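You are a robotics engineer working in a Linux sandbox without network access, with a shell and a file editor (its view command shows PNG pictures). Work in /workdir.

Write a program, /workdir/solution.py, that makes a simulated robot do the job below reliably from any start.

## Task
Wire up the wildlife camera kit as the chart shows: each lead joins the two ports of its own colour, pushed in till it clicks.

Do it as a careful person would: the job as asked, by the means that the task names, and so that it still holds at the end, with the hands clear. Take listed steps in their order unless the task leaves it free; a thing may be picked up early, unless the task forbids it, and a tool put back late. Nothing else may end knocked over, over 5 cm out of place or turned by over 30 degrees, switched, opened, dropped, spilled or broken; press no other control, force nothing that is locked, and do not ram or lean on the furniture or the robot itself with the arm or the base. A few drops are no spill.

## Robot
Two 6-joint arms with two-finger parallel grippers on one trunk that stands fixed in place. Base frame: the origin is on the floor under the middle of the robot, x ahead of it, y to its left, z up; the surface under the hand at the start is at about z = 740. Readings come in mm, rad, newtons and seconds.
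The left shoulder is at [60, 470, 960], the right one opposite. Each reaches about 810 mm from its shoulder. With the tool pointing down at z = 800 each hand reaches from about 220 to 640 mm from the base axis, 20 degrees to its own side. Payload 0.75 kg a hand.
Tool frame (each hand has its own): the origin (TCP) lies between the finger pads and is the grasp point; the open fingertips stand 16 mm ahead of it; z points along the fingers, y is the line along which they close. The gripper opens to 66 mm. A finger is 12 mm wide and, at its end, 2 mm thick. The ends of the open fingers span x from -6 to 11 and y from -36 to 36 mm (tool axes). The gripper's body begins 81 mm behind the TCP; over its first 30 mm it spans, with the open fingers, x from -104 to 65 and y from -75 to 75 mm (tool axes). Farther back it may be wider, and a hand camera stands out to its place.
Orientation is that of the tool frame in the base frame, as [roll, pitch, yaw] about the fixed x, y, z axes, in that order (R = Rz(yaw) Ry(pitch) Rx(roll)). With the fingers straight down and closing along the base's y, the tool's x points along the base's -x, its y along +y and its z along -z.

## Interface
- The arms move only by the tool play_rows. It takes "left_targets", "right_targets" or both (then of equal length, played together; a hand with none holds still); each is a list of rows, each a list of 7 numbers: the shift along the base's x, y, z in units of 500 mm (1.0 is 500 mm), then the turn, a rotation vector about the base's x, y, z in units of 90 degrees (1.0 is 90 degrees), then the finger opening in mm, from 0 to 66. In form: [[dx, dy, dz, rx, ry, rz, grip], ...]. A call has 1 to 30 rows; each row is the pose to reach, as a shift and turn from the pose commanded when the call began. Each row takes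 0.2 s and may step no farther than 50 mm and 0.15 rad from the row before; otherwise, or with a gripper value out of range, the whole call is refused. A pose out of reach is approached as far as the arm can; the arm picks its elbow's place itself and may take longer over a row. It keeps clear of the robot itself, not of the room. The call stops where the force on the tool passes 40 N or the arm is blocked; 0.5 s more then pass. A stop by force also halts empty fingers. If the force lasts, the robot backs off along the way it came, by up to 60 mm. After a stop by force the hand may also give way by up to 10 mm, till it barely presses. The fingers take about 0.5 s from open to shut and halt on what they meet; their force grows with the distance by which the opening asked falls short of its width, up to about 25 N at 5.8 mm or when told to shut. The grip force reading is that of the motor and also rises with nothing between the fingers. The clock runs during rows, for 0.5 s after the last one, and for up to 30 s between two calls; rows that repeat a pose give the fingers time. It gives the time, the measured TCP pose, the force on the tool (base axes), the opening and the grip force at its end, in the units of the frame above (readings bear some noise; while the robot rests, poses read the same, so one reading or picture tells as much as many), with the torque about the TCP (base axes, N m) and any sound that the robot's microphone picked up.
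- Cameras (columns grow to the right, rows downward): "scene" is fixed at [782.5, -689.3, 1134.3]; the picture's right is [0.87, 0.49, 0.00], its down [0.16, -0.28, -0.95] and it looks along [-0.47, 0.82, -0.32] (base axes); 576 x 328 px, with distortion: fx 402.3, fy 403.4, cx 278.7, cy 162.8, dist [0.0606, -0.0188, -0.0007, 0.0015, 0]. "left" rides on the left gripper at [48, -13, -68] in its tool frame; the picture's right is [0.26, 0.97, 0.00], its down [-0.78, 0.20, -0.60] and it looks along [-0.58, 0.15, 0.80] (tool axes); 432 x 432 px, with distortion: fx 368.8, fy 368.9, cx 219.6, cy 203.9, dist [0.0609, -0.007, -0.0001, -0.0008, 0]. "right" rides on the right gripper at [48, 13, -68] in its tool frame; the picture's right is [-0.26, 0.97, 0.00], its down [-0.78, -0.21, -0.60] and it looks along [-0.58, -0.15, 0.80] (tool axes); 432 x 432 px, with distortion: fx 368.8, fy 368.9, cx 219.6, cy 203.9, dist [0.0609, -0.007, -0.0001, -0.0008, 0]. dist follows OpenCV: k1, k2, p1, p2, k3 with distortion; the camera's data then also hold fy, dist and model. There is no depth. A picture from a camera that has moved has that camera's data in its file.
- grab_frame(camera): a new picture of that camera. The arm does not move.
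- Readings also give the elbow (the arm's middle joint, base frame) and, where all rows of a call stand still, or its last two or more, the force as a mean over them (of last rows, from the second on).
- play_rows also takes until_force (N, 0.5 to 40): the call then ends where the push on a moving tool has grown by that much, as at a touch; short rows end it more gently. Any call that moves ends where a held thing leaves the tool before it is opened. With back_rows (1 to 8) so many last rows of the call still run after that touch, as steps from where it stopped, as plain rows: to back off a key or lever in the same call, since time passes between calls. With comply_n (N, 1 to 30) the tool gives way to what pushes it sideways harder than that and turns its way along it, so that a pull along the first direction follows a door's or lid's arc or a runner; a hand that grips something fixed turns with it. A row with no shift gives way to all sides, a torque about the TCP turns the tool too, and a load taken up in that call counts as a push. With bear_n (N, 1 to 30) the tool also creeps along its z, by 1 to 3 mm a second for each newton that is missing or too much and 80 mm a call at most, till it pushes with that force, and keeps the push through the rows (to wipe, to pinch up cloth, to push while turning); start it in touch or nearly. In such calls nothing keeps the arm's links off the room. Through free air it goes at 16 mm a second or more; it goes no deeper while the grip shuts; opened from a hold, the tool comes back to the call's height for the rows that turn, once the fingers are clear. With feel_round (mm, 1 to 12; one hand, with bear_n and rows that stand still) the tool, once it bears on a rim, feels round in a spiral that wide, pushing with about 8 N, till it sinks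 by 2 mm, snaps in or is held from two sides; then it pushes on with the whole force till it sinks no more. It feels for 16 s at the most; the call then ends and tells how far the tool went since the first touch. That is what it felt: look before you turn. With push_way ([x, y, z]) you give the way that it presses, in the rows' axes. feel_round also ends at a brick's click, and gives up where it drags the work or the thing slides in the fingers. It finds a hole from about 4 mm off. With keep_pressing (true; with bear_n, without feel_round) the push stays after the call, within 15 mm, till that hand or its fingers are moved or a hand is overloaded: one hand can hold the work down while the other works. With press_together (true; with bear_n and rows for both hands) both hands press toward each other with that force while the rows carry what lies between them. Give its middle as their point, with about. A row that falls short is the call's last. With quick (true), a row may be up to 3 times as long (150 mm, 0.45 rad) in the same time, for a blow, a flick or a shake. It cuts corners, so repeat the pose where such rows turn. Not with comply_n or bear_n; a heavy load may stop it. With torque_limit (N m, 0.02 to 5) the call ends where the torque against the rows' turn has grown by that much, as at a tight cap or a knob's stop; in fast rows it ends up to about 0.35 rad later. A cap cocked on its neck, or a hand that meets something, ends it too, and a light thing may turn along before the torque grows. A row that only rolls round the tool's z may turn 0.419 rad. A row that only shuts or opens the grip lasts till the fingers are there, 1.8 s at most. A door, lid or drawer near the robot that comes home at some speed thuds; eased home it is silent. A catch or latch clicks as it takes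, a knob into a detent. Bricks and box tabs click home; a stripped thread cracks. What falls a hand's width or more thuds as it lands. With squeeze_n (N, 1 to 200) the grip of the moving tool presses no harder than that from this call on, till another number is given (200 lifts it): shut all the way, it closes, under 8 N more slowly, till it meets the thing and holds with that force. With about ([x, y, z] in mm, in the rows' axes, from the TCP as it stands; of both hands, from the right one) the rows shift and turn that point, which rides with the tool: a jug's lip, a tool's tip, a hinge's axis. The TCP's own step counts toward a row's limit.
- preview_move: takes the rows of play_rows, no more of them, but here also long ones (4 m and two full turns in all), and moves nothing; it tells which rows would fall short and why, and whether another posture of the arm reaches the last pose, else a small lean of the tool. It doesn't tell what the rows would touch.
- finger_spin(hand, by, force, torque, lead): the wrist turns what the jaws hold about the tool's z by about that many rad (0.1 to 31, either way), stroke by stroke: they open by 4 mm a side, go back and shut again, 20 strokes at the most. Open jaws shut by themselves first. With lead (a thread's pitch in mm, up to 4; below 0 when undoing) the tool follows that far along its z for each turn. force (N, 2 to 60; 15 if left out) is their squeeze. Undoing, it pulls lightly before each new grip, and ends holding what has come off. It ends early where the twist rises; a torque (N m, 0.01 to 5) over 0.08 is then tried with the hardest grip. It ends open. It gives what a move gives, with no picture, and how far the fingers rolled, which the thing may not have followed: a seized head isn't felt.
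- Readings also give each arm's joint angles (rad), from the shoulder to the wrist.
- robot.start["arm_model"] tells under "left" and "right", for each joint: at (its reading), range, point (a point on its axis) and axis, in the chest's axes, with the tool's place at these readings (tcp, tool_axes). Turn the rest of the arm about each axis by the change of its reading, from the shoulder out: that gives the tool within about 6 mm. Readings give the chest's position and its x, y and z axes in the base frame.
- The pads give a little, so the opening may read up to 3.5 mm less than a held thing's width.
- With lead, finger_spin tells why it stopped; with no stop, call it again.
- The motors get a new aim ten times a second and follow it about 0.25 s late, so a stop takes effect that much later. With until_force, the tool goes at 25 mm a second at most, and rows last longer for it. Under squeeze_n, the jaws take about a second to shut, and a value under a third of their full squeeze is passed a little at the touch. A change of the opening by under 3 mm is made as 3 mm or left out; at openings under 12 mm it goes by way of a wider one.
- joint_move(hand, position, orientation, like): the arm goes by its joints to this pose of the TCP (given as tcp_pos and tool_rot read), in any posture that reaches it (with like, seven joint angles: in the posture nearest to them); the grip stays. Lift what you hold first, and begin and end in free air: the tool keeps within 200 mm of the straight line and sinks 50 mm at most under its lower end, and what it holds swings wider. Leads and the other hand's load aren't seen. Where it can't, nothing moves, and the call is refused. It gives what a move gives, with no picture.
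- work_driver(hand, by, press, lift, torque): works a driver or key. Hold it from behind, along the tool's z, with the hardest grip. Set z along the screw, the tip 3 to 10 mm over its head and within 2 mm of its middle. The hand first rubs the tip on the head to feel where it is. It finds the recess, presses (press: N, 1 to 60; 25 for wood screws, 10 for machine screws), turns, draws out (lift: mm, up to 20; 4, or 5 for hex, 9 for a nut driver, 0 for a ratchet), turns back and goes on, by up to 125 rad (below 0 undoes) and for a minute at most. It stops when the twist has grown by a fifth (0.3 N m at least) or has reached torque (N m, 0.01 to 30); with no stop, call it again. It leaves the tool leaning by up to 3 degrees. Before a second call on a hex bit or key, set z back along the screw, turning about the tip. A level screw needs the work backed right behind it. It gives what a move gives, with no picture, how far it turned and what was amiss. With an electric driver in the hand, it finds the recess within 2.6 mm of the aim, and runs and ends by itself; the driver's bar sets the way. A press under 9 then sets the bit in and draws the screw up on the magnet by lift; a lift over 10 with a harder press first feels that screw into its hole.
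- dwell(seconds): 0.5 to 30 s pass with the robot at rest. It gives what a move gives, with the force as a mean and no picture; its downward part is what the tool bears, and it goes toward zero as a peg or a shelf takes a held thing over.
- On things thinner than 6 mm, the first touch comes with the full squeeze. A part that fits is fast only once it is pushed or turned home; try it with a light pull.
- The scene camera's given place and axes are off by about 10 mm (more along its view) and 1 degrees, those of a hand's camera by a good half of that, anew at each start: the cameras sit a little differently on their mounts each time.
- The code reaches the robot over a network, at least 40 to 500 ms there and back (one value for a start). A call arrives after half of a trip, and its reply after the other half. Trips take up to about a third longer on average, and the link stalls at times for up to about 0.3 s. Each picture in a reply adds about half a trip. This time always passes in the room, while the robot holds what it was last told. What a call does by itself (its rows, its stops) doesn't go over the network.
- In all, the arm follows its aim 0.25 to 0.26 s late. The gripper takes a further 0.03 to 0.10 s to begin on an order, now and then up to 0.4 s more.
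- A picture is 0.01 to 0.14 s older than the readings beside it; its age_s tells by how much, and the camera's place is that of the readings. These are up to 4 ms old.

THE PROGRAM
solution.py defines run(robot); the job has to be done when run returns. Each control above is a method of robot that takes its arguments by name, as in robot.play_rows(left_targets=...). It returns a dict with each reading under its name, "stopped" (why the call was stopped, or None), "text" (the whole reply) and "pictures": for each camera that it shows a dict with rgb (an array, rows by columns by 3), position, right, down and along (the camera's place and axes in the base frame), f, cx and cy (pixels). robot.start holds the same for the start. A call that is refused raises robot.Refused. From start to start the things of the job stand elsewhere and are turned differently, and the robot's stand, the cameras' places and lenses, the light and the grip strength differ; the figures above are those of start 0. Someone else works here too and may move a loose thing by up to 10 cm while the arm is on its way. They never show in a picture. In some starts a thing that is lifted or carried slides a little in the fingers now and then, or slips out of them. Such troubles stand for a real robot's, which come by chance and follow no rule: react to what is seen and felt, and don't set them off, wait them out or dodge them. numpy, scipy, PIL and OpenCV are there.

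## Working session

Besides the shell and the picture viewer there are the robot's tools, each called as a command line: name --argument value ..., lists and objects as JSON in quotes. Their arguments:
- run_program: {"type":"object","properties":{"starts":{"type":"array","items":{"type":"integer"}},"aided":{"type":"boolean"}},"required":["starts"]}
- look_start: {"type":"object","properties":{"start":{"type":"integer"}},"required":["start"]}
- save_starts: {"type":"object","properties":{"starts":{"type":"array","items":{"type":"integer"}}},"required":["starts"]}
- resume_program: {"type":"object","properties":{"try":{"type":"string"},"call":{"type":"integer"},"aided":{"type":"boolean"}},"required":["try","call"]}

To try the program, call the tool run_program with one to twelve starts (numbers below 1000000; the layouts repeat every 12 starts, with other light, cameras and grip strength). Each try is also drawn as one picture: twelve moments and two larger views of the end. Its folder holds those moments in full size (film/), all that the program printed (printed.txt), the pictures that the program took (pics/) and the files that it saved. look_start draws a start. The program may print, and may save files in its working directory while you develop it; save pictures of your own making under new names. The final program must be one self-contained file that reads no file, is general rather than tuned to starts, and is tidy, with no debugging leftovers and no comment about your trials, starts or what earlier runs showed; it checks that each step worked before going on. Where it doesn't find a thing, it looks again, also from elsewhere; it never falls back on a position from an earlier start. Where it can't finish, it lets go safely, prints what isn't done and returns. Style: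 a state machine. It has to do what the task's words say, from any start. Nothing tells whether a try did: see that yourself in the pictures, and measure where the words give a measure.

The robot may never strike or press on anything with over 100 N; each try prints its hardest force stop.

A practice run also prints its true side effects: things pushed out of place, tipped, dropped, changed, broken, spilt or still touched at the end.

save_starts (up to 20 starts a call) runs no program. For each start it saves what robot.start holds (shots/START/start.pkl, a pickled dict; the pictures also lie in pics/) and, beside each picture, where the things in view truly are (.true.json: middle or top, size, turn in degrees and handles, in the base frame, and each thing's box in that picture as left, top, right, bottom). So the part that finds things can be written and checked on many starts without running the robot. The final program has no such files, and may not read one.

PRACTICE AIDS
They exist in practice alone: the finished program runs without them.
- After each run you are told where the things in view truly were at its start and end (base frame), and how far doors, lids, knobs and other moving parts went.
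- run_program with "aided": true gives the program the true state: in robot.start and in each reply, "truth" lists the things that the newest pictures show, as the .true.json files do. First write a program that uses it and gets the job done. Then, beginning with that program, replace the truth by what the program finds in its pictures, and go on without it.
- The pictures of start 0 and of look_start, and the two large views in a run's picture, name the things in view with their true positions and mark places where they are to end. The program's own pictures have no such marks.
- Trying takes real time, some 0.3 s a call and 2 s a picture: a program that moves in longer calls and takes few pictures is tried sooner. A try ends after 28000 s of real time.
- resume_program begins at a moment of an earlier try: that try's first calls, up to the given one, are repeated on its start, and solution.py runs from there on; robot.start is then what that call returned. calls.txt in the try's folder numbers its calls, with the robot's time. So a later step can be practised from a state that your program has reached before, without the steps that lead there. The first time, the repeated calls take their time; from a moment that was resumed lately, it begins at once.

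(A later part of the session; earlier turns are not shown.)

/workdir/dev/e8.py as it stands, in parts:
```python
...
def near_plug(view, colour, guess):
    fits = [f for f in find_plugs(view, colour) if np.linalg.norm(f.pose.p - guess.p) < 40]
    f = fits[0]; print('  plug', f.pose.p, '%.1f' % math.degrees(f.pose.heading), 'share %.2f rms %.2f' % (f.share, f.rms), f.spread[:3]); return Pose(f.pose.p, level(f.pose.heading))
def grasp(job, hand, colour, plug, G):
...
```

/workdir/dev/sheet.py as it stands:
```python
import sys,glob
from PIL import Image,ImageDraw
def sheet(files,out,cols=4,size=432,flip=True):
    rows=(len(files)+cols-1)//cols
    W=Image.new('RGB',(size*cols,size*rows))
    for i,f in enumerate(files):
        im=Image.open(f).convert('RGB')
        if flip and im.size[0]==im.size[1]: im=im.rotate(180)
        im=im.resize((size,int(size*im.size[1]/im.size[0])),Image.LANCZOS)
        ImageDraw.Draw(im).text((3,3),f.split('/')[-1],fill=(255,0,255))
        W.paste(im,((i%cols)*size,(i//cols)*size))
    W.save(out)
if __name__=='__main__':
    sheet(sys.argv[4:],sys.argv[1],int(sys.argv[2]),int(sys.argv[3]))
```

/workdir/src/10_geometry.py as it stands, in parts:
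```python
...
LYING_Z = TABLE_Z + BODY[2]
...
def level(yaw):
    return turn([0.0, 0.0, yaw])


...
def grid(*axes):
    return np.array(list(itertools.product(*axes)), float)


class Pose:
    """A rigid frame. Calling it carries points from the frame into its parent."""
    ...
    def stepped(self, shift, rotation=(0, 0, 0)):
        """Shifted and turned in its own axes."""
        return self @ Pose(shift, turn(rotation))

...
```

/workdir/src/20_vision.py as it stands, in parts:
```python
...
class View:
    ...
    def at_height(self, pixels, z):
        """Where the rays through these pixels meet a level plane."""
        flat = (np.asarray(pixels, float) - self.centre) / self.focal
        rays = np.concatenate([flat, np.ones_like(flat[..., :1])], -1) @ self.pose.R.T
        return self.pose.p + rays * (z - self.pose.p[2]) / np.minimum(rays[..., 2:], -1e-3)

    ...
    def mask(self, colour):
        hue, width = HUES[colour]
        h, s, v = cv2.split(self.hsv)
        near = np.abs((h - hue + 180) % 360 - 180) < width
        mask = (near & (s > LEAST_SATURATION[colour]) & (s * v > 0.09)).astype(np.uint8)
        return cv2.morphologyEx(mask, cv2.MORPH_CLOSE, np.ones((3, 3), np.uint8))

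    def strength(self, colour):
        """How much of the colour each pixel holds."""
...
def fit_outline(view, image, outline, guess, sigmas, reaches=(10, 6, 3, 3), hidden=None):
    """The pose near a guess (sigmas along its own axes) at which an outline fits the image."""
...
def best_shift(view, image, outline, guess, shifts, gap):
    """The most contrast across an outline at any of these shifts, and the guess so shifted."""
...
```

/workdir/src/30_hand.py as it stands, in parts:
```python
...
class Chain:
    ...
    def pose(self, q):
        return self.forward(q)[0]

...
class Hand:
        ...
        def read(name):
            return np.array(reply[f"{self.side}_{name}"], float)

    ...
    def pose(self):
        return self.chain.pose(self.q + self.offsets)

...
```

```bash
cd /workdir && cat src/10_geometry.py src/20_vision.py
```

```text
"""Wires up the wildlife camera kit: each lead is plugged into the two ports of its own colour.

Lengths are in mm and angles in rad. A plug's frame has its origin in the middle of the body and
x along the pin; a port's frame has its origin in the hole's mouth, x into the hole and z up.
"""
import copy
import itertools
import math
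from collections import namedtuple

import cv2
import numpy as np
from scipy.spatial.transform import Rotation

SIDES = ("left", "right")
COLOURS = ("yellow", "red", "blue", "green")

# The kit.
TABLE_Z = 740.0
PORT_Z = TABLE_Z + 36.0
RING_RADIUS = 13.0
BODY = np.array([15.0, 7.5, 7.5])  # half sizes of a plug's body
BODY_ROUNDING = 2.0
LYING_Z = TABLE_Z + BODY[2]
PIN = {"yellow": 30.0, "red": 30.0, "blue": 14.0, "green": 14.0}

UP = np.array([0.0, 0.0, 1.0])


# ---------------------------------------------------------------------------------- geometry

def unit(vector):
    return vector / np.linalg.norm(vector, axis=-1, keepdims=True)


def wrap(angle):
    return (angle + math.pi) % math.tau - math.pi


def turn(vector):
    """The rotation matrix of a rotation vector."""
    return cv2.Rodrigues(np.array(vector, float))[0]


def turn_of(matrix):
    """The rotation vector of a rotation matrix."""
    return cv2.Rodrigues(np.array(matrix, float))[0].ravel()


def level(yaw):
    return turn([0.0, 0.0, yaw])


def squared_up(matrix):
    u, _, vt = np.linalg.svd(np.array(matrix, float))
    return u @ vt


def tool_axes(heading, tilt):
    """Fingers down and closing across the heading, with their tips leaning toward it by tilt."""
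    return level(heading) @ turn([0.0, math.pi - tilt, 0.0])


def heading_of(axes):
    """The heading of a frame, taken from its y axis so that a tilt does not matter."""
    return math.atan2(-axes[0, 1], axes[1, 1])


def grid(*axes):
    return np.array(list(itertools.product(*axes)), float)


class Pose:
    """A rigid frame. Calling it carries points from the frame into its parent."""

    def __init__(self, p=(0, 0, 0), R=np.eye(3)):
        self.p, self.R = np.array(p, float), R

    def __call__(self, points):
        return self.p + np.asarray(points, float) @ self.R.T

    def __matmul__(self, other):
        return Pose(self(other.p), self.R @ other.R)

    def inverse(self):
        return Pose(-self.p @ self.R, self.R.T)

    def local(self, points):
        return (np.asarray(points, float) - self.p) @ self.R

    def moved(self, shift, rotation=(0, 0, 0)):
        """Shifted and turned about its origin, in the parent's axes."""
        return Pose(self.p + shift, turn(rotation) @ self.R)

    def stepped(self, shift, rotation=(0, 0, 0)):
        """Shifted and turned in its own axes."""
        return self @ Pose(shift, turn(rotation))

    def at_height(self, z):
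        return Pose([self.p[0], self.p[1], z], self.R)

    def way_to(self, other):
        """The shift and the rotation vector that lead to the other frame, in the parent's axes."""
        return np.r_[other.p - self.p, turn_of(other.R @ self.R.T)]

    @property
    def heading(self):
        return heading_of(self.R)


# ------------------------------------------------------------------------------------ vision

HUES = {"yellow": (49, 9), "red": (2, 11), "blue": (219, 11), "green": (130, 26)}
LEAST_SATURATION = {"yellow": 0.48, "red": 0.55, "blue": 0.47, "green": 0.33}

# Points of a model's outline, their outward normals in the picture, and the edges found there.
Edges = namedtuple("Edges", "points normals pixels")
Fit = namedtuple("Fit", "pose edges share rms spread")


def sample(image, pixels):
    pixels = np.asarray(pixels, np.float32)
    rows = pixels.reshape(-1, pixels.shape[-2], 2)
    values = cv2.remap(image, rows, None, cv2.INTER_LINEAR, borderMode=cv2.BORDER_REPLICATE)
    return values.reshape(pixels.shape[:-1])


class View:
    """An undistorted, white-balanced picture with the pose of its camera."""

    def __init__(self, picture):
        axes = squared_up(np.column_stack([picture[k] for k in ("right", "down", "along")]))
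        self.pose = self.read_pose = Pose(picture["position"], axes)
        self.focal = np.array([picture["f"], picture.get("fy", picture["f"])], float)
        self.centre = np.array([picture["cx"], picture["cy"]], float)
        lens = np.vstack([np.column_stack([np.diag(self.focal), self.centre]), UP])
        distortion = np.array(picture.get("dist", np.zeros(5)), float)
        rgb = cv2.undistort(np.ascontiguousarray(picture["rgb"][..., :3]), lens, distortion)
        rgb = cv2.GaussianBlur(rgb.astype(np.float32), (0, 0), 0.8)
        top = rgb.max(2)
        grey = (top > 60) & (top < 240) & (top - rgb.min(2) < 0.3 * top)
        cast = np.median(rgb[grey], 0) if grey.sum() > 2000 else np.ones(3)
        self.rgb = (rgb * (cast.mean() / cast) ** 0.8).astype(np.float32)
        self.hsv = cv2.cvtColor(self.rgb / 255, cv2.COLOR_RGB2HSV)
        self.size = np.array(rgb.shape[1::-1])
        self.bloom = 0.25  # pixels by which a coloured patch looks too wide

    def project(self, points):
        local = self.pose.local(points)
        return local[..., :2] / np.maximum(local[..., 2:], 1e-3) * self.focal + self.centre

    def scale(self, points):
        """Pixels per mm at these points."""
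        return self.focal[0] / np.maximum(self.pose.local(points)[..., 2], 1e-3)

    def at_height(self, pixels, z):
        """Where the rays through these pixels meet a level plane."""
        flat = (np.asarray(pixels, float) - self.centre) / self.focal
        rays = np.concatenate([flat, np.ones_like(flat[..., :1])], -1) @ self.pose.R.T
        return self.pose.p + rays * (z - self.pose.p[2]) / np.minimum(rays[..., 2:], -1e-3)

    def shows(self, pixels, margin=4):
        return ((pixels > margin) & (pixels < self.size - 1 - margin)).all(-1)

    def mask(self, colour):
        hue, width = HUES[colour]
        h, s, v = cv2.split(self.hsv)
        near = np.abs((h - hue + 180) % 360 - 180) < width
        mask = (near & (s > LEAST_SATURATION[colour]) & (s * v > 0.09)).astype(np.uint8)
        return cv2.morphologyEx(mask, cv2.MORPH_CLOSE, np.ones((3, 3), np.uint8))

    def strength(self, colour):
        """How much of the colour each pixel holds."""
        r, g, b = cv2.split(self.rgb)
        if colour == "yellow":
            amount = np.minimum(r, g) - b - np.maximum(2 * np.abs(0.9 * r - g) - 0.3 * r, 0)
        else:
            own, *others = {"red": (r, g, b), "green": (g, r, b), "blue": (b, r, g)}[colour]
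            amount = own - np.maximum(*others)
        return np.maximum(amount, 0)

    def misfit(self, points, edges):
        """Pixels by which points lie outside their edges, and the gradient of that by each point."""
        local = self.pose.local(points)
        lateral = edges.normals * self.focal / local[:, 2:]
        axial = -(lateral * local[:, :2]).sum(1) / local[:, 2]
        error = ((self.project(points) - edges.pixels) * edges.normals).sum(1) + self.bloom
        return error, np.column_stack([lateral, axial]) @ self.pose.R.T


def outward_normals(view, pose, points, tangents, outward):
    pixels = view.project(pose(points))
    along = view.project(pose(points + 0.1 * tangents)) - pixels
    normals = unit(along[:, ::-1] * [1, -1])
    away = view.project(pose(points + 0.1 * outward)) - pixels
    return normals * np.sign((normals * away).sum(1))[:, None]


def ring_outline(view, pose):
    angles = np.linspace(0, math.tau, 48, endpoint=False)
    outward = np.column_stack([0 * angles, np.cos(angles), np.sin(angles)])
    points = RING_RADIUS * outward
    return points, outward_normals(view, pose, points, np.cross([1, 0, 0], outward), outward)


def plug_outline(view, pose):
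    """The silhouette of a plug's body, without the part that its boot and cable may cover."""
    eye = pose.local(view.pose.p)
    corners = grid(*[(-1, 1)] * 3) * (BODY - BODY_ROUNDING)
    pixels = view.project(pose(corners))
    hull = cv2.convexHull(pixels.astype(np.float32), returnPoints=False).ravel()
    rows = []
    for i, j in zip(hull, np.roll(hull, -1)):
        a, b = corners[i], corners[j]
        outward = unit(np.cross(a - eye, b - eye))
        outward *= np.sign(outward @ a)
        count = int(np.clip(np.linalg.norm(pixels[i] - pixels[j]) / 4, 1, 12))
        rows += [(a + (k + 0.5) / count * (b - a) + BODY_ROUNDING * outward, b - a, outward)
                 for k in range(count)]
    points, tangents, outward = np.array(rows).transpose(1, 0, 2)
    tail = grid(np.arange(-16, -45, -3), [0], [0])
    gaps = np.linalg.norm(np.cross(tail - eye, unit(points - eye)[:, None]), axis=2)
    free = gaps.min(1) > 5.2
    return points[free], outward_normals(view, pose, points, unit(tangents), outward)[free]


def finger_outline(opening):
    """The outline function of the two fingertips as a hand's own camera sees them."""
    half = opening / 2
    lines = (([-1.3, half, 16], [-0.36, 0.1, -1], 30, [-1, -0.3, 0]),
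             ([-1.3, half, 16], [1, 0, 0], 9, [0, -0.5, 1]),
             ([8.6, half + 2, 16], [0.2, 0.43, -1], 16, [1, 0.3, 0]))
    one = np.array([(np.add(start, np.multiply(t, way)), way, outward)
                    for start, way, length, outward in lines for t in np.linspace(1, length, 8)])
    points, tangents, outward = np.concatenate([one, one * [1, -1, 1]]).transpose(1, 0, 2)
    return lambda view, pose: (points, outward_normals(view, pose, points, tangents, outward))


def trace_edges(image, pixels, normals, reach):
    """Along each normal, the place where the image falls off, and whether there is one."""
    steps = np.arange(-reach - 3, reach + 3.01, 0.5)
    profile = sample(image, pixels[:, None] + steps[:, None] * normals[:, None])
    inner, outer, middles = profile[:, :-12], profile[:, 12:], steps[6:-6]
    fall = (profile[:, 4:-8] - profile[:, 8:-4]) * (1 - 0.4 * (middles / reach) ** 2)
    fall *= (outer < 0.5 * inner) & (inner > 14)
    best = fall.argmax(1)
    window = np.take_along_axis(profile, best[:, None] + np.arange(13), 1)
    high, low = window[:, :3].mean(1, keepdims=True), window[:, -3:].mean(1, keepdims=True)
    filled = np.clip((window[:, 1:-1] - low) / np.maximum(high - low, 1), 0, 1).sum(1)
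    return pixels + (middles[best] - 2.75 + 0.5 * filled)[:, None] * normals, fall.max(1) > 6


def align(view, edges, guess, sigmas, state, tolerance):
    """Refines the step from a guessed pose that lays the points on their edges."""
    prior = np.diag(np.asarray(sigmas, float) ** -2)
    for width in tolerance * np.array([2, 2, 1, 1, 1, 1]):
        pose = guess.stepped(state[:3], state[3:])
        points = pose(edges.points)
        error, gradient = view.misfit(points, edges)
        slope = np.hstack([gradient @ guess.R, np.cross(points - pose.p, gradient) @ guess.R])
        weighted = slope.T / (0.6 * (1 + (error / width) ** 2)) ** 2
        information = weighted @ slope + prior
        state = state - np.linalg.solve(information, weighted @ error + prior @ state)
    return state, error, np.sqrt(np.diag(np.linalg.inv(information)))


def fit_outline(view, image, outline, guess, sigmas, reaches=(10, 6, 3, 3), hidden=None):
    """The pose near a guess (sigmas along its own axes) at which an outline fits the image."""
    state = np.zeros(6)
    for reach in reaches:
        pose = guess.stepped(state[:3], state[3:])
        points, normals = outline(view, pose)
        pixels = view.project(pose(points))
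        visible = view.shows(pixels)
        if hidden is not None and len(points):
            visible &= sample(hidden, pixels) < 0.5
        if visible.sum() < 6:
            return None
        found, good = trace_edges(image, pixels, normals, reach)
        good &= visible & view.shows(found)
        if good.sum() < 6:
            return None
        edges = Edges(points[good], normals[good], found[good])
        state, error, spread = align(view, edges, guess, sigmas, state, max(0.7, reach / 3))
    close = np.abs(error) < 1.3
    if close.sum() < 6:
        return None
    return Fit(guess.stepped(state[:3], state[3:]), Edges(*(part[close] for part in edges)),
               close.sum() / visible.sum(), math.sqrt(np.mean(error[close] ** 2)), spread)


def best_shift(view, image, outline, guess, shifts, gap):
    """The most contrast across an outline at any of these shifts, and the guess so shifted."""
    points, normals = outline(view, guess)
    pixels = view.project(guess(shifts[:, None] + points))
    contrast = sample(image, pixels - gap * normals) - sample(image, pixels + gap * normals)
    contrast = (contrast * view.shows(pixels, 6)).mean(1)
    return contrast.max(), guess.stepped(shifts[contrast.argmax()])


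def find_rings(view, colour):
    """The middles of all whole port rings of one colour."""
    strength, middles = view.strength(colour), []
    for contour in cv2.findContours(view.mask(colour), cv2.RETR_EXTERNAL, cv2.CHAIN_APPROX_NONE)[0]:
        if len(contour) < 24 or not view.shows(contour[:, 0], 2).all():
            continue
        centre, sizes, _ = cv2.fitEllipse(contour)
        minor, major = sorted(size + 1 for size in sizes)
        area = cv2.contourArea(contour) + 0.55 * len(contour)
        middle = view.at_height(centre, PORT_Z)
        if (minor < 0.3 * major or abs(area / (math.pi * minor * major / 4) - 1) > 0.08
                or not 0.75 < major / 2 / view.scale(middle) / RING_RADIUS < 1.3):
            continue
        around = grid(*[np.linspace(-1, 1, 7)] * 2) * minor
        hole, ring = (sample(strength, centre + share * around) for share in (0.08, 0.28))
        if hole.min() < 0.8 * np.median(ring):
            middles.append(middle)
    return middles


def find_plugs(view, colour):
    """Fits of the plugs of one colour that lie on the table, the best first."""
    mask = view.mask(colour)
    depth = cv2.distanceTransform(mask, cv2.DIST_L2, 5)
    rows, columns = np.nonzero((depth >= cv2.dilate(depth, np.ones((7, 7)))) & (depth > 3))
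    spots = view.at_height(np.column_stack([columns, rows]), LYING_Z)
    radii = depth[rows, columns] / view.scale(spots)
    mask, strength, tried, fits = mask.astype(np.float32), view.strength(colour), [], []
    for k in np.argsort(-radii):
        spot, scale = spots[k], view.scale(spots[k])
        if not 4.8 < radii[k] < 14 or scale < 0.6 or any(np.linalg.norm(spot - t) < 12 for t in tried):
            continue
        tried.append(spot)
        shifts = grid(np.arange(-10, 11, 2.5), (-2, 0, 2), [0])
        contrast, guess = max((best_shift(view, mask, plug_outline, Pose(spot, level(yaw)), shifts, 1.8 * scale)
                               for yaw in np.radians(np.arange(0, 360, 12))), key=lambda pair: pair[0])
        if contrast < 0.4:
            continue
        tail = grid(np.arange(20, 36, 3), [0], [-1])
        ahead, behind = (sample(cv2.dilate(mask, np.ones((3, 3))), view.project(guess(tail * [s, 1, 1]))).mean()
                         for s in (1, -1))
        if ahead > behind:
            guess = guess.stepped([0, 0, 0], [0, 0, math.pi])
        fit = fit_outline(view, strength, plug_outline, guess, [8, 8, 3, 0.05, 0.06, 0.15],
                          (max(3, 4 * scale), max(3, 2 * scale), 3))
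        if (fit and fit.share > 0.6 and abs(ahead - behind) > 0.3 and abs(fit.pose.p[2] - LYING_Z - 2) < 10
                and view.shows(view.project(fit.pose(grid((-13, 13), [0], [0])))).all()):
            fits.append(fit)
    fits.sort(key=lambda fit: -fit.share)
    return [fit for k, fit in enumerate(fits)
            if all(np.linalg.norm(fit.pose.p - better.pose.p) > 13 for better in fits[:k])]
```

```bash
cd /workdir && cat src/30_hand.py src/40_site.py
```

```text
# -------------------------------------------------------------------------------------- arms

JOINTS = [0, 1, 3, 4, 5, 6]  # the readings hold a seventh, fixed joint
HAND_LENGTH = 200.0  # from the wrist to the TCP


class Setback(Exception):
    """A step did not work out."""


class Chain:
    """The kinematics of one arm."""

    def __init__(self, start, side):
        model, chest = start["arm_model"][side], np.round(start["chest position"])
        self.rest = np.array(model["at"])[JOINTS]
        self.points = np.array(model["point"])[JOINTS] + chest
        self.axes = unit(np.array(model["axis"])[JOINTS])
        self.tool = Pose(model["tcp"] + chest, squared_up(np.transpose(model["tool_axes"])))
        # The limits keep off the straight elbow and the straight wrist.
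        self.low, self.high = (np.array(model["range"])[JOINTS] + [0.1, -0.1]).T
        self.low[[2, 4]] = 0.45, 0.25

    def forward(self, q):
        """The tool's pose, and a point and the direction of each joint's axis."""
        p, R, points, axes = np.zeros(3), np.eye(3), [], []
        for point, axis, angle in zip(self.points, self.axes, q - self.rest):
            points.append(p + R @ point)
            axes.append(R @ axis)
            R = R @ turn(axis * angle)
            p = points[-1] - R @ point
        return Pose(p, R) @ self.tool, np.array(points), np.array(axes)

    def pose(self, q):
        return self.forward(q)[0]

    def jacobian(self, q, point):
        _, points, axes = self.forward(q)
        return np.vstack([np.cross(axes, point - points).T, axes.T])

    def bearing(self, pose):
        """The direction in which the wrist lies from the shoulder."""
        way = pose([0, 0, -HAND_LENGTH]) - self.points[1]
        return math.atan2(way[1], way[0])

    def inverse(self, pose, q=None):
        """The joint angles for a pose, near q or in the usual posture; None if there are none."""
        if q is None:
            bearing = self.bearing(pose)
            q = np.array([-bearing, 0.7, 1.1, 0.0, 1.2, wrap(pose.heading - bearing)])
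        weights = np.repeat([1.0, HAND_LENGTH], 3)
        for _ in range(30):
            now = self.pose(q)
            error = now.way_to(pose) * weights
            if np.linalg.norm(error) < 0.02:
                return q if (q > self.low).all() and (q < self.high).all() else None
            slope = self.jacobian(q, now.p) * weights[:, None]
            step = np.linalg.solve(slope.T @ slope + 4 * np.eye(6), slope.T @ error)
            q = q + step * min(1.0, 0.5 / np.abs(step).max())
        return None

    def lead(self, q, sense):
        """By how much a command must lead each joint against weight and friction."""
        tool, points, axes = self.forward(q)
        masses = ((0.91, points[2]), (0.45, points[4]), (0.85, tool([-8, 0, -95])))
        load = sum(np.cross(at - points[1], -9.81e-3 * mass * UP) @ axes[1] for mass, at in masses)
        sag = np.array([0, -5 - 1.7 * load, -8.5, 0, 0, 0])
        friction = np.array([2.5, 4 + 1.55 * abs(load), 8, 3, 3, 3])
        return (sag + friction * sense) / 1000


class Hand:
    """One arm with its gripper and camera. Its poses are calibrated ones, not the readings."""

    def __init__(self, robot, side):
        self.robot, self.side = robot, side
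        self.chain = Chain(robot.start, side)
        self.opening = 66.0
        self.offsets = np.zeros(6)  # true minus read joint angles
        self.mount_error = np.zeros(6)
        self.bloom = 0.25
        self.take(robot.start)
        self.aim = self.read_pose  # the pose last commanded
        self.read_mount = self.read_pose.inverse() @ View(robot.start["pictures"][side]).pose
        self.sense = np.zeros(6)  # the way in which each joint moved last
        self.trim = np.zeros(6)  # what the friction model has been missing

    def take(self, reply):
        def read(name):
            return np.array(reply[f"{self.side}_{name}"], float)

        self.q = read("joint angles")[JOINTS]
        self.read_pose = Pose(read("tcp_pos"), Rotation.from_euler("xyz", read("tool_rot")).as_matrix())
        self.force, self.width = read("contact_force"), float(read("width"))

    @property
    def pose(self):
        return self.chain.pose(self.q + self.offsets)

    @property
    def mount(self):
        return self.read_mount.moved(self.mount_error[:3], self.mount_error[3:])

    def place(self, view):
        """Gives a view of this hand's camera its calibrated pose."""
        error = self.chain.pose(view.q + self.offsets) @ self.chain.pose(view.q).inverse()
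        view.tool = error @ view.read_pose @ self.read_mount.inverse()
        view.pose, view.bloom = view.tool @ self.mount, self.bloom

    def look(self):
        view = View(self.robot.grab_frame(camera=self.side)["pictures"][self.side])
        view.hand, view.q = self, self.q
        self.place(view)
        return view

    def route(self, goal, start=None):
        """Joint angles along the straight way to a pose, or None if the arm cannot follow it."""
        q = self.q + self.offsets if start is None else start
        origin, end = self.chain.pose(q), self.chain.inverse(goal)
        if end is None:
            return None
        # The heading turns that way round which keeps the last joint in its range.
        swing = (end[5] - end[0]) - (q[5] - q[0])
        swing += wrap(goal.heading - origin.heading - swing)
        lean = turn_of(level(-swing) @ goal.R @ origin.R.T)
        count = math.ceil(max(1, np.linalg.norm(goal.p - origin.p) / 25,
                              math.hypot(swing, np.linalg.norm(lean)) / 0.09))
        route = []
        for t in np.arange(1, count + 1) / count:
            between = Pose(origin.p + t * (goal.p - origin.p), level(t * swing) @ turn(t * lean) @ origin.R)
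            q = self.chain.inverse(between, q)
            if q is None:
                return None
            route.append(q)
        return route

    def play(self, aims, **options):
        """Sends commanded poses as they are."""
        rows = []
        for aim in aims:
            way = self.aim.way_to(aim)
            rows.append([*(way[:3] / 500).tolist(), *(way[3:] / (math.pi / 2)).tolist(), float(self.opening)])
        reply = self.robot.play_rows(**{f"{self.side}_targets": rows}, **options)
        self.take(reply)
        self.aim = self.read_pose if reply["stopped"] else aims[-1]
        return reply

    def follow(self, route):
        """Moves through free air along joint angles, making up for weight and friction."""
        last, aims = self.q + self.offsets, [self.aim]
        for q in route:
            self.sense = np.where(np.abs(q - last) > 0.001, np.sign(q - last), self.sense)
            command = q - self.offsets + self.chain.lead(q, self.sense) + self.trim
            way = aims[-1].way_to(self.chain.pose(command))
            count = math.ceil(max(1, np.linalg.norm(way[:3]) / 48, np.linalg.norm(way[3:]) / 0.14))
            aims += [aims[-1].moved(t * way[:3], t * way[3:]) for t in np.arange(1, count + 1) / count]
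            last = q
        aims = aims[1:] + aims[-1:]
        for first in range(0, len(aims), 20):
            reply = self.play(aims[first:first + 20])
            if reply["stopped"]:
                raise Setback(f"the {self.side} hand was stopped: {reply['stopped']}")
        self.trim = np.clip(command - self.q - self.chain.lead(last, self.sense), -0.012, 0.012)

    def go(self, goal, tolerance=None):
        """Goes straight to a pose and, with a tolerance, corrects till it is that close."""
        route = self.route(goal)
        if route is None:
            raise Setback(f"the {self.side} hand cannot reach its goal")
        self.follow(route)
        for _ in range(3):
            if tolerance is None or np.linalg.norm(self.pose.p - goal.p) < tolerance:
                break
            self.follow(route[-1:])

    def swing_to(self, goal):
        """Goes to a pose in free air by its joints, which also makes the commanded pose known."""
        q = self.chain.inverse(goal) - self.offsets
        aim = self.chain.pose(q)
        reply = self.robot.joint_move(hand=self.side, position=aim.p.tolist(),
                                      orientation=Rotation.from_matrix(aim.R).as_euler("xyz").tolist(),
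                                      like=np.insert(q, 2, 0.0).tolist())
        self.take(reply)
        self.aim = self.read_pose if reply["stopped"] else aim
        self.trim = np.zeros(6)


# ------------------------------------------------------------------- ports and calibration

VIEW_SLACK = np.repeat([2.0, 0.005], 3)  # what the calibration leaves open in a single view
HAND_SIGMAS = np.r_[0.015, 0.015, 0.02, 0.035, 0.035, 0.035, [7.0] * 3, [0.009] * 3, 0.2]


class Port:
    def __init__(self, colour, p):
        self.colour, self.p = colour, p
        self.sightings = 0
        self.filled = False


class Site:
    """The row of ports. It is estimated together with the errors of both arms and cameras."""

    def __init__(self, hands, origin, yaw):
        self.hands, self.origin, self.yaw = hands, origin, yaw
        self.ports, self.views, self.fingers = [], [], []

    @classmethod
    def from_rings(cls, hands, rings):
        """The row that most of the ring middles lie along, or None if too few agree."""
        rings, best = np.array(rings).reshape(-1, 3), []
        for a, b in itertools.combinations(rings, 2):
            if np.linalg.norm(b - a) > 200:
                near = rings[np.abs((rings - a) @ unit(np.cross(b - a, UP))) < 25]
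                best = max(best, near, key=len)
        if len(best) < 4:
            return None
        origin = best.mean(0)
        normal = np.linalg.svd(best[:, :2] - origin[:2])[2][1]
        normal *= np.sign(normal @ origin[:2])
        return cls(hands, origin, math.atan2(normal[1], normal[0]))

    @property
    def frame(self):
        """On the table under the ports: x into the devices, y along the row."""
        return Pose(self.origin, level(self.yaw)).at_height(TABLE_Z)

    @property
    def complete(self):
        return all(len(self.ports_of(colour)) == 2 for colour in COLOURS)

    def pose_of(self, port):
        return Pose(port.p, level(self.yaw))

    def ports_of(self, colour):
        """The two best seen ports of a colour, the left one first."""
        own = sorted((p for p in self.ports if p.colour == colour), key=lambda p: -p.sightings)
        return sorted(own[:2], key=lambda port: -self.frame.local(port.p)[1])

    def add_view(self, view):
        """Notes the rings that a view shows."""
        view.rings, view.slack = [], np.zeros(6)
        for colour in COLOURS:
            for middle in find_rings(view, colour):
                if abs(self.frame.local(middle)[0]) > 45:
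                    continue
                fit = fit_outline(view, view.strength(colour), ring_outline,
                                  Pose(middle, level(self.yaw)), [30, 30, 30, 0.001, 0.1, 0.15])
                if not fit or fit.share < 0.9 or fit.rms > 0.3 or abs(fit.pose.p[2] - PORT_Z) > 35:
                    continue
                port = next((p for p in self.ports
                             if p.colour == colour and np.linalg.norm(p.p - middle) < 70), None)
                if port is None:
                    port = Port(colour, middle)
                    self.ports.append(port)
                port.sightings += 1
                view.rings.append((port, fit.edges))
        if view.rings:
            self.views.append(view)

    def add_fingers(self, views):
        """Finds the open fingers in views of one hand, which ties its camera to its fingertips."""
        hand, view = views[0].hand, copy.copy(views[0])
        light = np.percentile([v.rgb.max(2) for v in views], 80, axis=0).astype(np.float32)
        dark = np.maximum(cv2.blur(cv2.dilate(light, np.ones((25, 25))), (9, 9)) - light, 0)
        view.pose, view.bloom, outline = hand.read_mount, 0.0, finger_outline(hand.width)
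        _, guess = best_shift(view, -np.log(light + 10), outline, Pose(), grid(*[range(-20, 21, 2)] * 3), 5)
        fit = fit_outline(view, dark, outline, guess, [8, 8, 8, 0.009, 0.009, 0.009], (12, 8, 5, 3, 3))
        if fit and len(fit.edges.points) >= 18:
            self.fingers.append((view, fit.edges))
            hand.mount_error[:3] = -fit.pose.p
            return True
        return False

    def adjust(self, rounds=6):
        """Bundle adjustment over all views so far."""
        count = 28 + 3 * len(self.ports)
        for _ in range(rounds):
            matrix, vector, slacks = np.zeros((count, count)), np.zeros(count), []
            for slope, error in self.prior_terms(count):
                matrix += slope.T @ slope
                vector += slope.T @ error
            for view in self.views:
                slope, own, error = self.view_terms(view, count)
                inverse = np.linalg.inv(own.T @ own + np.diag(VIEW_SLACK ** -2))
                link, pull = own.T @ slope, own.T @ error + view.slack / VIEW_SLACK ** 2
                matrix += slope.T @ slope - link.T @ inverse @ link
                vector += slope.T @ error - link.T @ inverse @ pull
                slacks.append((view, inverse @ link, inverse @ pull))
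            step = -np.linalg.solve(matrix, vector)
            for view, link, pull in slacks:
                view.slack = view.slack - pull - link @ step
            for hand, part in zip(self.hands, step[:26].reshape(2, 13)):
                hand.offsets = hand.offsets + part[:6]
                hand.mount_error = hand.mount_error + part[6:12]
                hand.bloom += part[12]
            self.origin = self.origin + step[27] * self.frame.R[:, 0]
            self.yaw += step[26]
            for port, part in zip(self.ports, step[28:].reshape(-1, 3)):
                port.p = port.p + part

    def prior_terms(self, count):
        """Weighted slopes and errors of what is known without the rings."""
        columns, frame = np.eye(count), self.frame
        for k, hand in enumerate(self.hands):
            values = np.r_[hand.offsets, hand.mount_error, hand.bloom - 0.25]
            yield columns[13 * k:13 * k + 13] / HAND_SIGMAS[:, None], values / HAND_SIGMAS
        for view, edges in self.fingers:
            view.pose, first = view.hand.mount, 13 * self.hands.index(view.hand) + 6
            error, gradient = view.misfit(edges.points, edges)
            slope = -np.hstack([gradient, np.cross(edges.points - view.pose.p, gradient)])
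            yield slope @ columns[first:first + 6] / 0.7, error / 0.7
        yield columns[26:28] * [[1], [0.01]], np.zeros(2)
        for k, port in enumerate(self.ports):
            own, (depth, side, _) = columns[28 + 3 * k:31 + 3 * k], frame.local(port.p)
            slope = [frame.R[:, 0] @ own + side * columns[26] - columns[27], own[2], 0.01 * frame.R[:, 1] @ own]
            weight = 2.0 / (1 + depth ** 2 / 100 + (port.p[2] - PORT_Z) ** 2 / 100)
            yield weight * np.array(slope), weight * np.array([depth, port.p[2] - PORT_Z, 0])

    def view_terms(self, view, count):
        """Weighted slopes (by the shared and by the view's own unknowns) and errors of one view."""
        hand, first = view.hand, 13 * self.hands.index(view.hand)
        hand.place(view)
        view.pose = view.pose.moved(view.slack[:3], view.slack[3:])
        by_hand = np.hstack([hand.chain.jacobian(view.q + hand.offsets, view.pose.p),
                             np.kron(np.eye(2), view.tool.R)])
        terms = []
        for port, edges in view.rings:
            points = self.pose_of(port)(edges.points)
            error, gradient = view.misfit(points, edges)
            own = -np.hstack([gradient, np.cross(points - view.pose.p, gradient)])
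            slope, column = np.zeros((len(error), count)), 28 + 3 * self.ports.index(port)
            slope[:, first:first + 13] = np.column_stack([own @ by_hand, np.ones_like(error)])
            slope[:, 26] = np.cross(points - port.p, gradient)[:, 2]
            slope[:, column:column + 3] = gradient
            weight = 1 / math.sqrt(0.4 ** 2 + np.mean(error ** 2))
            terms.append((weight * slope, weight * own, weight * error))
        return [np.concatenate(part) for part in zip(*terms)]
```

```bash
cd /workdir && cat src/50_room.py src/60_job.py dev/wrap.py dev/lib.py dev/e8.py build.py
```

```text
# --------------------------------------------------------------------------------- clearance

PLATE_X, PLATE_Z = 180.0, 833.0  # front edge and top of the plate that carries the arms
DEVICE_HEIGHT = {"yellow": 115.0, "red": 80.0, "blue": 120.0, "green": 140.0}
RECORDER_HEIGHT = 70.0


def hand_points(opening):
    """Points on the outside of a hand, in the tool frame."""
    half = opening / 2
    return np.concatenate([
        grid((-2, 9), (-half - 2, half + 2), [16]),
        grid((-18, 18), (-half - 20, half + 20), [-30]),
        grid((-35, 0, 35), (-75, -40, 0, 40, 75), (-81, -111)),
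        grid((42, 66), (-26, 26), (-62, -90)),
        grid((-104, -60), (-30, 30), (-95, -150)),
        grid((-40, 40), (-40, 40), [-HAND_LENGTH])])


def clearance(site, tool, opening):
    """How far a hand is from the devices, the chart behind them and the robot's own plate."""
    points = tool(hand_points(opening))
    local = site.frame.local(points)
    gaps = [np.maximum(points[:, 0] - PLATE_X, points[:, 2] - PLATE_Z),
            np.maximum(130 - local[:, 0], local[:, 2] - 280)]
    if not site.complete:
        gaps.append(np.maximum(-local[:, 0] - 30, local[:, 2] - max(DEVICE_HEIGHT.values())))
    for port in site.ports:
        side = site.frame.local(port.p)[1]
        in_recorder = any(0 < np.linalg.norm(port.p - other.p) < 70 for other in site.ports)
        top = RECORDER_HEIGHT if in_recorder else DEVICE_HEIGHT[port.colour]
        front = np.where((local[:, 2] > 55) & (not in_recorder), -12, 0)
        gaps.append(np.max([front - local[:, 0], np.abs(local[:, 1] - side) - 50, local[:, 2] - top], 0))
    return np.min(gaps)


def viewpoint(site, hand, aim, distance, postures):
    """The first pose, out of (heading, tilt) pairs, from which a hand can look at a point."""
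    for heading, tilt in postures:
        tool = Pose(R=tool_axes(heading, tilt))
        camera = tool @ hand.mount
        tool.p = aim - camera([0, 0, distance])
        sight = aim + np.linspace(0, 1, 20)[:, None] * (tool(camera.p @ tool.R) - aim)
        open_view = (np.maximum(sight[:, 0] - PLATE_X, sight[:, 2] - PLATE_Z) > 25).all()
        if open_view and clearance(site, tool, 66) > 25 and hand.chain.inverse(tool) is not None:
            return tool
    return None


# --------------------------------------------------------------------------------- the job

CRUISE_Z = 910.0


class Job:
    def __init__(self, robot):
        self.robot = robot
        self.hands = [Hand(robot, side) for side in SIDES]
        self.site = None
        self.active = None

    def rest_pose(self, hand):
        return Pose([260, math.copysign(450, hand.chain.points[0, 1]), 1050], tool_axes(0, 0))

    def use(self, hand):
        """Makes room for one hand by taking the other to its rest."""
        if self.active is hand:
            return
        if self.active:
            self.rise(self.active, 960)
            self.active.swing_to(self.rest_pose(self.active))
        self.active = hand

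    def rise(self, hand, z):
        if hand.pose.p[2] < z - 5:
            hand.go(hand.pose.at_height(z))

    def free_route(self, hand, goals, margin):
        route = [hand.q + hand.offsets]
        for goal in goals:
            leg = hand.route(goal, route[-1])
            if leg is None:
                return None
            route += leg
        room = [clearance(self.site, hand.chain.pose(q), hand.opening) for q in route]
        return route[1:] if min(room) >= min(margin, room[0] - 1, room[-1] - 1) else None

    def travel(self, hand, goal):
        """Takes an empty hand to a pose, over the devices if the straight way is not free."""
        self.use(hand)
        now = hand.pose
        top = max(CRUISE_Z, now.p[2], goal.p[2])
        for goals in ([goal], [now.at_height(top), goal.at_height(top), goal]):
            route = self.free_route(hand, goals, 15)
            if route:
                return hand.follow(route)
        self.rise(hand, 950)
        hand.swing_to(goal.at_height(max(950, goal.p[2])))
        return hand.go(goal)

    def find_row(self):
        rings = []
        self.first_views = {hand: [] for hand in self.hands}
        for x, y, heading, tilt in ((300, 190, -0.6, 0.1), (290, 190, 0.1, 0.0), (260, 250, 0.7, -0.1),
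                                    (330, 300, -0.9, 0.3), (240, 150, 0.0, 0.3)):
            for hand, sign in zip(self.hands, (1, -1)):
                hand.swing_to(Pose([x, sign * y, 1000], tool_axes(sign * heading, tilt)))
                view = hand.look()
                self.first_views[hand].append(view)
                rings += [ring for colour in COLOURS for ring in find_rings(view, colour)]
            self.site = Site.from_rings(self.hands, rings)
            if self.site and len(self.first_views[self.hands[0]]) >= 2:
                break
        for hand in self.hands:
            hand.swing_to(self.rest_pose(hand))
            for view in self.first_views[hand]:
                self.site.add_view(view)
        self.site.adjust()

    def calibrate(self):
        site = self.site
        postures = itertools.cycle(((0.5, 0.45, 210), (-0.5, 0.05, 240), (0.0, 0.3, 170),
                                    (0.6, 0.0, 230), (-0.55, 0.45, 200)))
        for hand, sign in zip(self.hands, (1, -1)):
            views = self.first_views[hand]
            for side in sign * np.arange(-540, 541, 90):
                aim = site.frame([0, side, PORT_Z - TABLE_Z])
                if min(np.linalg.norm(port.p - aim) for port in site.ports) > (70 if site.complete else 170):
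                    continue
                swing, tilt, distance = next(postures)
                tool = viewpoint(site, hand, aim, distance, [
                    (site.yaw + s, t) for t in (tilt, 0.25, 0.0, 0.5) for s in (swing, 0, -swing)])
                if tool:
                    self.travel(hand, tool)
                    views.append(hand.look())
                    site.add_view(views[-1])
                    site.adjust(3)
            print(hand.side, len(views), site.add_fingers(views))
            site.adjust()

    def overview(self):
        site = self.site
        middle = site.frame.local(np.mean([port.p for port in site.ports], 0))[1]
        views = []
        for side in middle + np.arange(-320, 321, 160):
            aim = site.frame([-125, side, 0])
            aim[0] = max(aim[0], PLATE_X + 70)
            for hand in sorted(self.hands, key=lambda h: np.linalg.norm(h.chain.points[1] - aim)):
                tool = viewpoint(site, hand, aim, 320, [
                    (site.yaw + s, t) for t in (-0.35, -0.15, 0.05) for s in (0, 0.6, -0.6, 1.2, -1.2)])
                if tool:
                    self.travel(hand, tool)
                    views.append(hand.look())
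                    break
        return views


# ---- development wrapper
import pickle, time, traceback, sys
np.set_printoptions(suppress=True, precision=1, linewidth=200)
class Recorder:
    def __init__(s, robot):
        s.r = robot; s.start = robot.start; s.Refused = robot.Refused; s.rec = [('start', {}, dict(robot.start))]; s.truth = robot.start.get('truth'); s.n = 0
    def __getattr__(s, name):
        f = getattr(s.r, name)
        def call(**kw):
            rep = f(**kw); s.n += 1; s.rec.append((name, kw, dict(rep))); s.last = rep
            if rep.get('truth'): s.truth = rep['truth']
            if name != 'preview_move':
                extra = [l for l in rep['text'].split('\n') if l and not l.startswith(('time_s', 'left_', 'right_', 'chest', 'left joints', 'right joints', 'taken'))]
                if extra and name != 'grab_frame': print(f'  [{s.n} {name}]', ' | '.join(extra)[:420])
            return rep
        return call
    def save(s): pickle.dump(s.rec, open('rec.pkl', 'wb'))
def report(job):
    site = job.site
    print('yaw %.2f' % math.degrees(site.yaw), ' '.join(f"{p.colour[0]}{p.p}x{p.sightings}" for p in sorted(site.ports, key=lambda p: -site.frame.local(p.p)[1])))
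    for h in job.hands: print(h.side, 'off', h.offsets * 1e3, 'mnt', h.mount_error[:3], h.mount_error[3:] * 1e3, 'bloom %.2f' % h.bloom, 'slack', np.sqrt(np.mean([v.slack ** 2 for v in site.views if v.hand is h], 0)) * [1, 1, 1, 1e3, 1e3, 1e3])
def strip(job):
    for v in job.site.views + [f[0] for f in job.site.fingers]: v.rgb = v.hsv = None
    job.first_views = None
def freeze(job, name):
    import types
    class P(pickle.Pickler):
        def persistent_id(s, o):
            if isinstance(o, Recorder): return 'robot'
            if isinstance(o, type) and globals().get(o.__name__) is o and o.__module__ == __name__: return 'cls:' + o.__name__
            if isinstance(o, View): return None
    with open(name, 'wb') as f: P(f).dump(job)
def thaw(name, robot=None):
    class U(pickle.Unpickler):
        def persistent_load(s, k): return robot if k == 'robot' else globals()[k[4:]]
    return U(open(name, 'rb')).load()
View.__getstate__ = lambda s: {k: v for k, v in s.__dict__.items() if k not in ('rgb', 'hsv')}
def run(robot):
    robot = Recorder(robot); t = time.time()
    try: experiment(robot)
    except Exception: traceback.print_exc(file=sys.stdout)
    robot.save(); print('calls', robot.n, 'real %.0f s' % (time.time() - t), 'cpu %.0f' % time.process_time())
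import glob
for f in sorted(glob.glob('/workdir/src/*.py'))+['/workdir/dev/wrap.py','/workdir/dev/draw.py']: exec(compile(open(f).read(),f,'exec'))
def true_plugs(rec):
    plugs={}; leads={}
    for n,kw,r in rec:
        for t in r.get('truth',[]):
            if 'plug' in t['name']: plugs[(t['name'].split()[0],tuple(np.round(t['centre'])))]=t
            if 'lead' in t['name']: leads[t['name'].split()[0]]=t
    out=[]
    for (c,_),t in plugs.items():
        a=np.radians(t['yaw']); u=np.array([np.cos(a),np.sin(a),0])
        if u@(np.array(t['centre'])-leads[c]['centre'])<0: u=-u
        out.append((c,np.array(t['centre'])-u*(PIN[c]-10)/2,math.atan2(u[1],u[0])))
    return out
def views_of(rec,job):
    out=[]; H={h.side:h for h in job.hands}; last=rec[0][2]
    for i,(n,kw,r) in enumerate(rec):
        if 'left_tcp_pos' in r: last=r
        if n=='grab_frame':
            v=View(r['pictures'][kw['camera']]); v.hand=H[kw['camera']]; v.q=np.array(last[kw['camera']+'_joint angles'])[JOINTS]; v.hand.place(v); v.call=i; v.width=last[kw['camera']+'_width']; out.append(v)
    return out
def grip_pose(tilt, along):
    R = tool_axes(0, tilt)
    return Pose([along, 0, 1.5 - BODY[2] - (R @ [8.6, 0, 16])[2]], R)
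def resume(robot, path):
    job = thaw('/workdir/runs/' + path, robot); return job
def near_plug(view, colour, guess):
    fits = [f for f in find_plugs(view, colour) if np.linalg.norm(f.pose.p - guess.p) < 40]
    f = fits[0]; print('  plug', f.pose.p, '%.1f' % math.degrees(f.pose.heading), 'share %.2f rms %.2f' % (f.share, f.rms), f.spread[:3]); return Pose(f.pose.p, level(f.pose.heading))
def grasp(job, hand, colour, plug, G):
    hand.opening = 40
    job.travel(hand, plug.stepped([-45, 0, 55]) @ G); plug = near_plug(hand.look(), colour, plug)
    hand.opening = 30
    hand.go(plug.stepped([-15, 0, 22]) @ G, 1); plug = near_plug(hand.look(), colour, plug)
    hand.go(plug.stepped([-2, 0, 7]) @ G, 1); plug = near_plug(hand.look(), colour, plug)
    hand.go(plug @ G); held = hand.pose.inverse() @ plug; print('down', hand.pose.way_to(plug @ G)[:3], hand.force); hand.look()
    hand.opening = 0; hand.play([hand.aim] * 3); print('width', hand.width, hand.robot.last[hand.side + '_gripper_force']); hand.look()
    hand.go(hand.pose.moved([0, 0, 35])); print('lifted', hand.width, hand.force); hand.look()
    return held
def experiment(robot):
    job = resume(robot, '009_start5/job.pkl'); L, R = job.hands; site = job.site
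    held = grasp(job, L, 'red', Pose([377, 105, LYING_Z], level(1.59)), grip_pose(0.35, -3))
    port = site.ports_of('red')[0]; P = site.pose_of(port)
    at = lambda d, y=0, z=0: P.stepped([d - 45, y, z]) @ held.inverse()
    L.go(at(-25), 1); L.look()
    for y, z in ((-15, 0), (15, 0), (0, -10), (0, 0)):
        L.go(at(-6, y, z), .6); L.look(); print(L.pose.way_to(at(-6, y, z))[:3], L.force)
    job.held = held; freeze(job, 'job.pkl')
import sys,glob
parts=sorted(glob.glob('/workdir/src/*.py'))+(['/workdir/dev/wrap.py','/workdir/dev/'+sys.argv[1]+'.py'] if len(sys.argv)>1 else [])
open('/workdir/solution.py','w').write(''.join(open(p).read() for p in parts).rstrip()+'\n')
```

```bash
cd /workdir && cat dev/draw.py dev/a21.py && ls runs/013_start5 runs/013_start5/pics && cat runs/009_start5/calls.txt | tail -8
```

```text
from PIL import Image
def canvas(v,k=2):
    return np.ascontiguousarray(cv2.resize(v.rgb.clip(0,255).astype(np.uint8),None,fx=k,fy=k,interpolation=cv2.INTER_CUBIC))
def dots(im,uv,col,k=2,r=1):
    for q in np.atleast_2d(uv):
        if np.abs(q).max()<5000: cv2.circle(im,tuple(int(x) for x in np.round((q+.5)*k-.5)),r,col,-1)
def tile(ims,out,cols=3,size=None):
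    ims=[i[::-1,::-1] for i in ims]
    while len(ims)%cols: ims.append(np.zeros_like(ims[0]))
    W=Image.fromarray(np.vstack([np.hstack(ims[i:i+cols]) for i in range(0,len(ims),cols)]))
    if size: W=W.resize((size,int(size*W.size[1]/W.size[0])),Image.LANCZOS)
    W.save(out)
exec(open('dev/lib.py').read())
job=thaw('runs/009_start5/job.pkl'); rec=pickle.load(open('runs/013_start5/rec.pkl','rb')); v=views_of(rec,job)[-1]
g=Pose([376,105,LYING_Z],level(1.59)); im=canvas(v,3); m=v.mask('red'); depth=cv2.distanceTransform(m,cv2.DIST_L2,5); print(depth.max()/v.scale(g.p),v.scale(g.p))
X,n=plug_outline(v,g); dots(im,v.project(g(X)),(255,0,255),3,2)
f=fit_outline(v,v.strength('red'),plug_outline,g,[8,8,3,.05,.06,.15]); print(f.pose.p,f.share,f.rms,f.spread); dots(im,f.edges.pixels,(255,255,255),3,2)
c=tuple(v.project(g.p)*3); M=cv2.resize(m*255,None,fx=3,fy=3); S=cv2.resize(v.strength('red').astype(np.uint8),None,fx=3,fy=3)
tile([cv2.getRectSubPix(i,(400,400),c) for i in(im,np.dstack([M]*3),np.dstack([S]*3))],'pics/s.png',3)
view=v; mask=m
rows, columns = np.nonzero((depth >= cv2.dilate(depth, np.ones((7, 7)))) & (depth > 3))
spots = view.at_height(np.column_stack([columns, rows]), LYING_Z); radii = depth[rows, columns] / view.scale(spots); k=np.argmax(radii); spot=spots[k]; print(spot,radii[k])
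mask=m.astype(np.float32); shifts = grid(np.arange(-10, 11, 2.5), (-2, 0, 2), [0])
print([(y,round(best_shift(view, mask, plug_outline, Pose(spot, level(np.radians(y))), shifts, 1.8 * view.scale(spot))[0],2)) for y in range(0,360,12)])
runs/013_start5:
calls.txt
film
film.png
pics
printed.txt
rec.pkl
solution.py

runs/013_start5/pics:
066_left.json
066_left.png
070_left.json
070_left.png
45 65.3 s play_rows
46 65.4 s grab_frame
47 66.5 s play_rows
48 68.7 s joint_move
49 72.8 s play_rows
50 72.8 s grab_frame
51 75.1 s play_rows
52 75.2 s grab_frame
```

```bash
cd /workdir && python3 - <<'E'
s=open('dev/e8.py').read()
a=s.index('def near_plug'); b=s.index('def grasp(')
s=s[:a]+'''def near_plug(view, colour, guess):
    scale = view.scale(guess.p); mask = view.mask(colour).astype(np.float32)
    c, g = max((best_shift(view, mask, plug_outline, guess.stepped([0,0,0],[0,0,a]), grid(np.arange(-15, 16, 1.5), np.arange(-15, 16, 1.5), [0]), 1.5 * scale) for a in (-.15, 0, .15)), key=lambda t: t[0])
    f = fit_outline(view, view.strength(colour), plug_outline, g, [8, 8, 2, .02, .02, .15], (8, 5, 3, 3))
    print('  plug', f.pose.p, '%.1f' % math.degrees(f.pose.heading), 'c %.2f share %.2f rms %.2f' % (c, f.share, f.rms), f.spread[:3]); return Pose(f.pose.p, level(f.pose.heading)).at_height(LYING_Z)
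'''+s[b:]
open('dev/e8.py','w').write(s)
E
python3 build.py e8
```

```text
(no output)
```

resume_program --try "009_start5" --call 52 --aided true

```text
start 5: the program ran to its end; ended at 115 s after 41 calls; force stops 0; side effects: wild red lead a is still touched; picture: runs/014_start5/film.png
truly, at the start (base frame, mm): blue lead middle [260.0, -36.0, 744.0]; blue plug middle [260.0, 121.0, 747.0], turned -93.0 degrees; blue plug middle [260.0, -193.0, 747.0], turned -90.0 degrees; yellow lead middle [305.0, 30.0, 743.0]; yellow plug middle [269.0, 242.0, 747.0], turned -87.0 degrees; yellow plug middle [340.0, -182.0, 747.0], turned -80.0 degrees; red lead middle [377.0, -50.0, 744.0]; red plug middle [377.0, 115.0, 747.0], turned -89.0 degrees; red plug middle [377.0, -215.0, 747.0], turned -94.0 degrees; green lead middle [429.0, -28.0, 743.0]; green plug middle [415.0, 178.0, 747.0], turned -93.0 degrees; green plug middle [443.0, -235.0, 747.0], turned -90.0 degrees
truly, at the end (base frame, mm): blue lead middle [260.0, -36.0, 744.0]; blue plug middle [260.0, 121.0, 747.0], turned -93.0 degrees; blue plug middle [260.0, -193.0, 747.0], turned -90.0 degrees; yellow lead middle [305.0, 30.0, 743.0]; yellow plug middle [269.0, 242.0, 747.0], turned -86.0 degrees; yellow plug middle [340.0, -182.0, 747.0], turned -80.0 degrees; red lead middle [335.0, 43.0, 754.0]; red plug middle [437.0, 122.0, 777.0], turned -134.0 degrees; red plug middle [342.0, -109.0, 747.0], turned -162.0 degrees; green lead middle [429.0, -28.0, 743.0]; green plug middle [415.0, 178.0, 747.0], turned -93.0 degrees; green plug middle [443.0, -235.0, 747.0], turned -90.0 degrees; wiring chart middle [768.0, -64.0, 873.0], turned -103.0 degrees
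  plug [373.6 110.7 742.7] 90.7 c 0.83 share 1.00 rms 0.29 [1.  0.1 0.9]
  plug [373.8 109.4 743.8] 90.2 c 0.82 share 1.00 rms 0.31 [0.5 0.1 0.5]
  plug [374.1 108.6 744.6] 90.3 c 0.72 share 0.98 rms 0.30 [0.4 0.1 0.4]
down [-1.1  0.3 -0.5] [ 1.  -1.3  1.6]
width 13.9 29.8
lifted 13.9 [ 0.5  0.3 -5.1]
[0.8 0.5 2.6] [-3.6  6.6  1.3]
[-2.1 -0.7 -0.1] [-3.9  4.2  2.4]
[ 1.   1.5 -1.8] [ 4.  -5.7 -4.4]
[-0.3  2.6 -1.4] [-0.7  0.6 -3.6]
calls 41 real 44 s cpu 1
```

```bash
cd /workdir && ls runs/014_start5/pics/*.png && python3 dev/sheet.py pics/s.png 4 400 $(ls runs/014_start5/pics/*.png | tail -12)
```

```text
runs/014_start5/pics/066_left.png
runs/014_start5/pics/070_left.png
runs/014_start5/pics/075_left.png
runs/014_start5/pics/080_left.png
runs/014_start5/pics/082_left.png
runs/014_start5/pics/084_left.png
runs/014_start5/pics/087_left.png
runs/014_start5/pics/091_left.png
runs/014_start5/pics/096_left.png
runs/014_start5/pics/102_left.png
runs/014_start5/pics/108_left.png
runs/014_start5/pics/113_left.png
```

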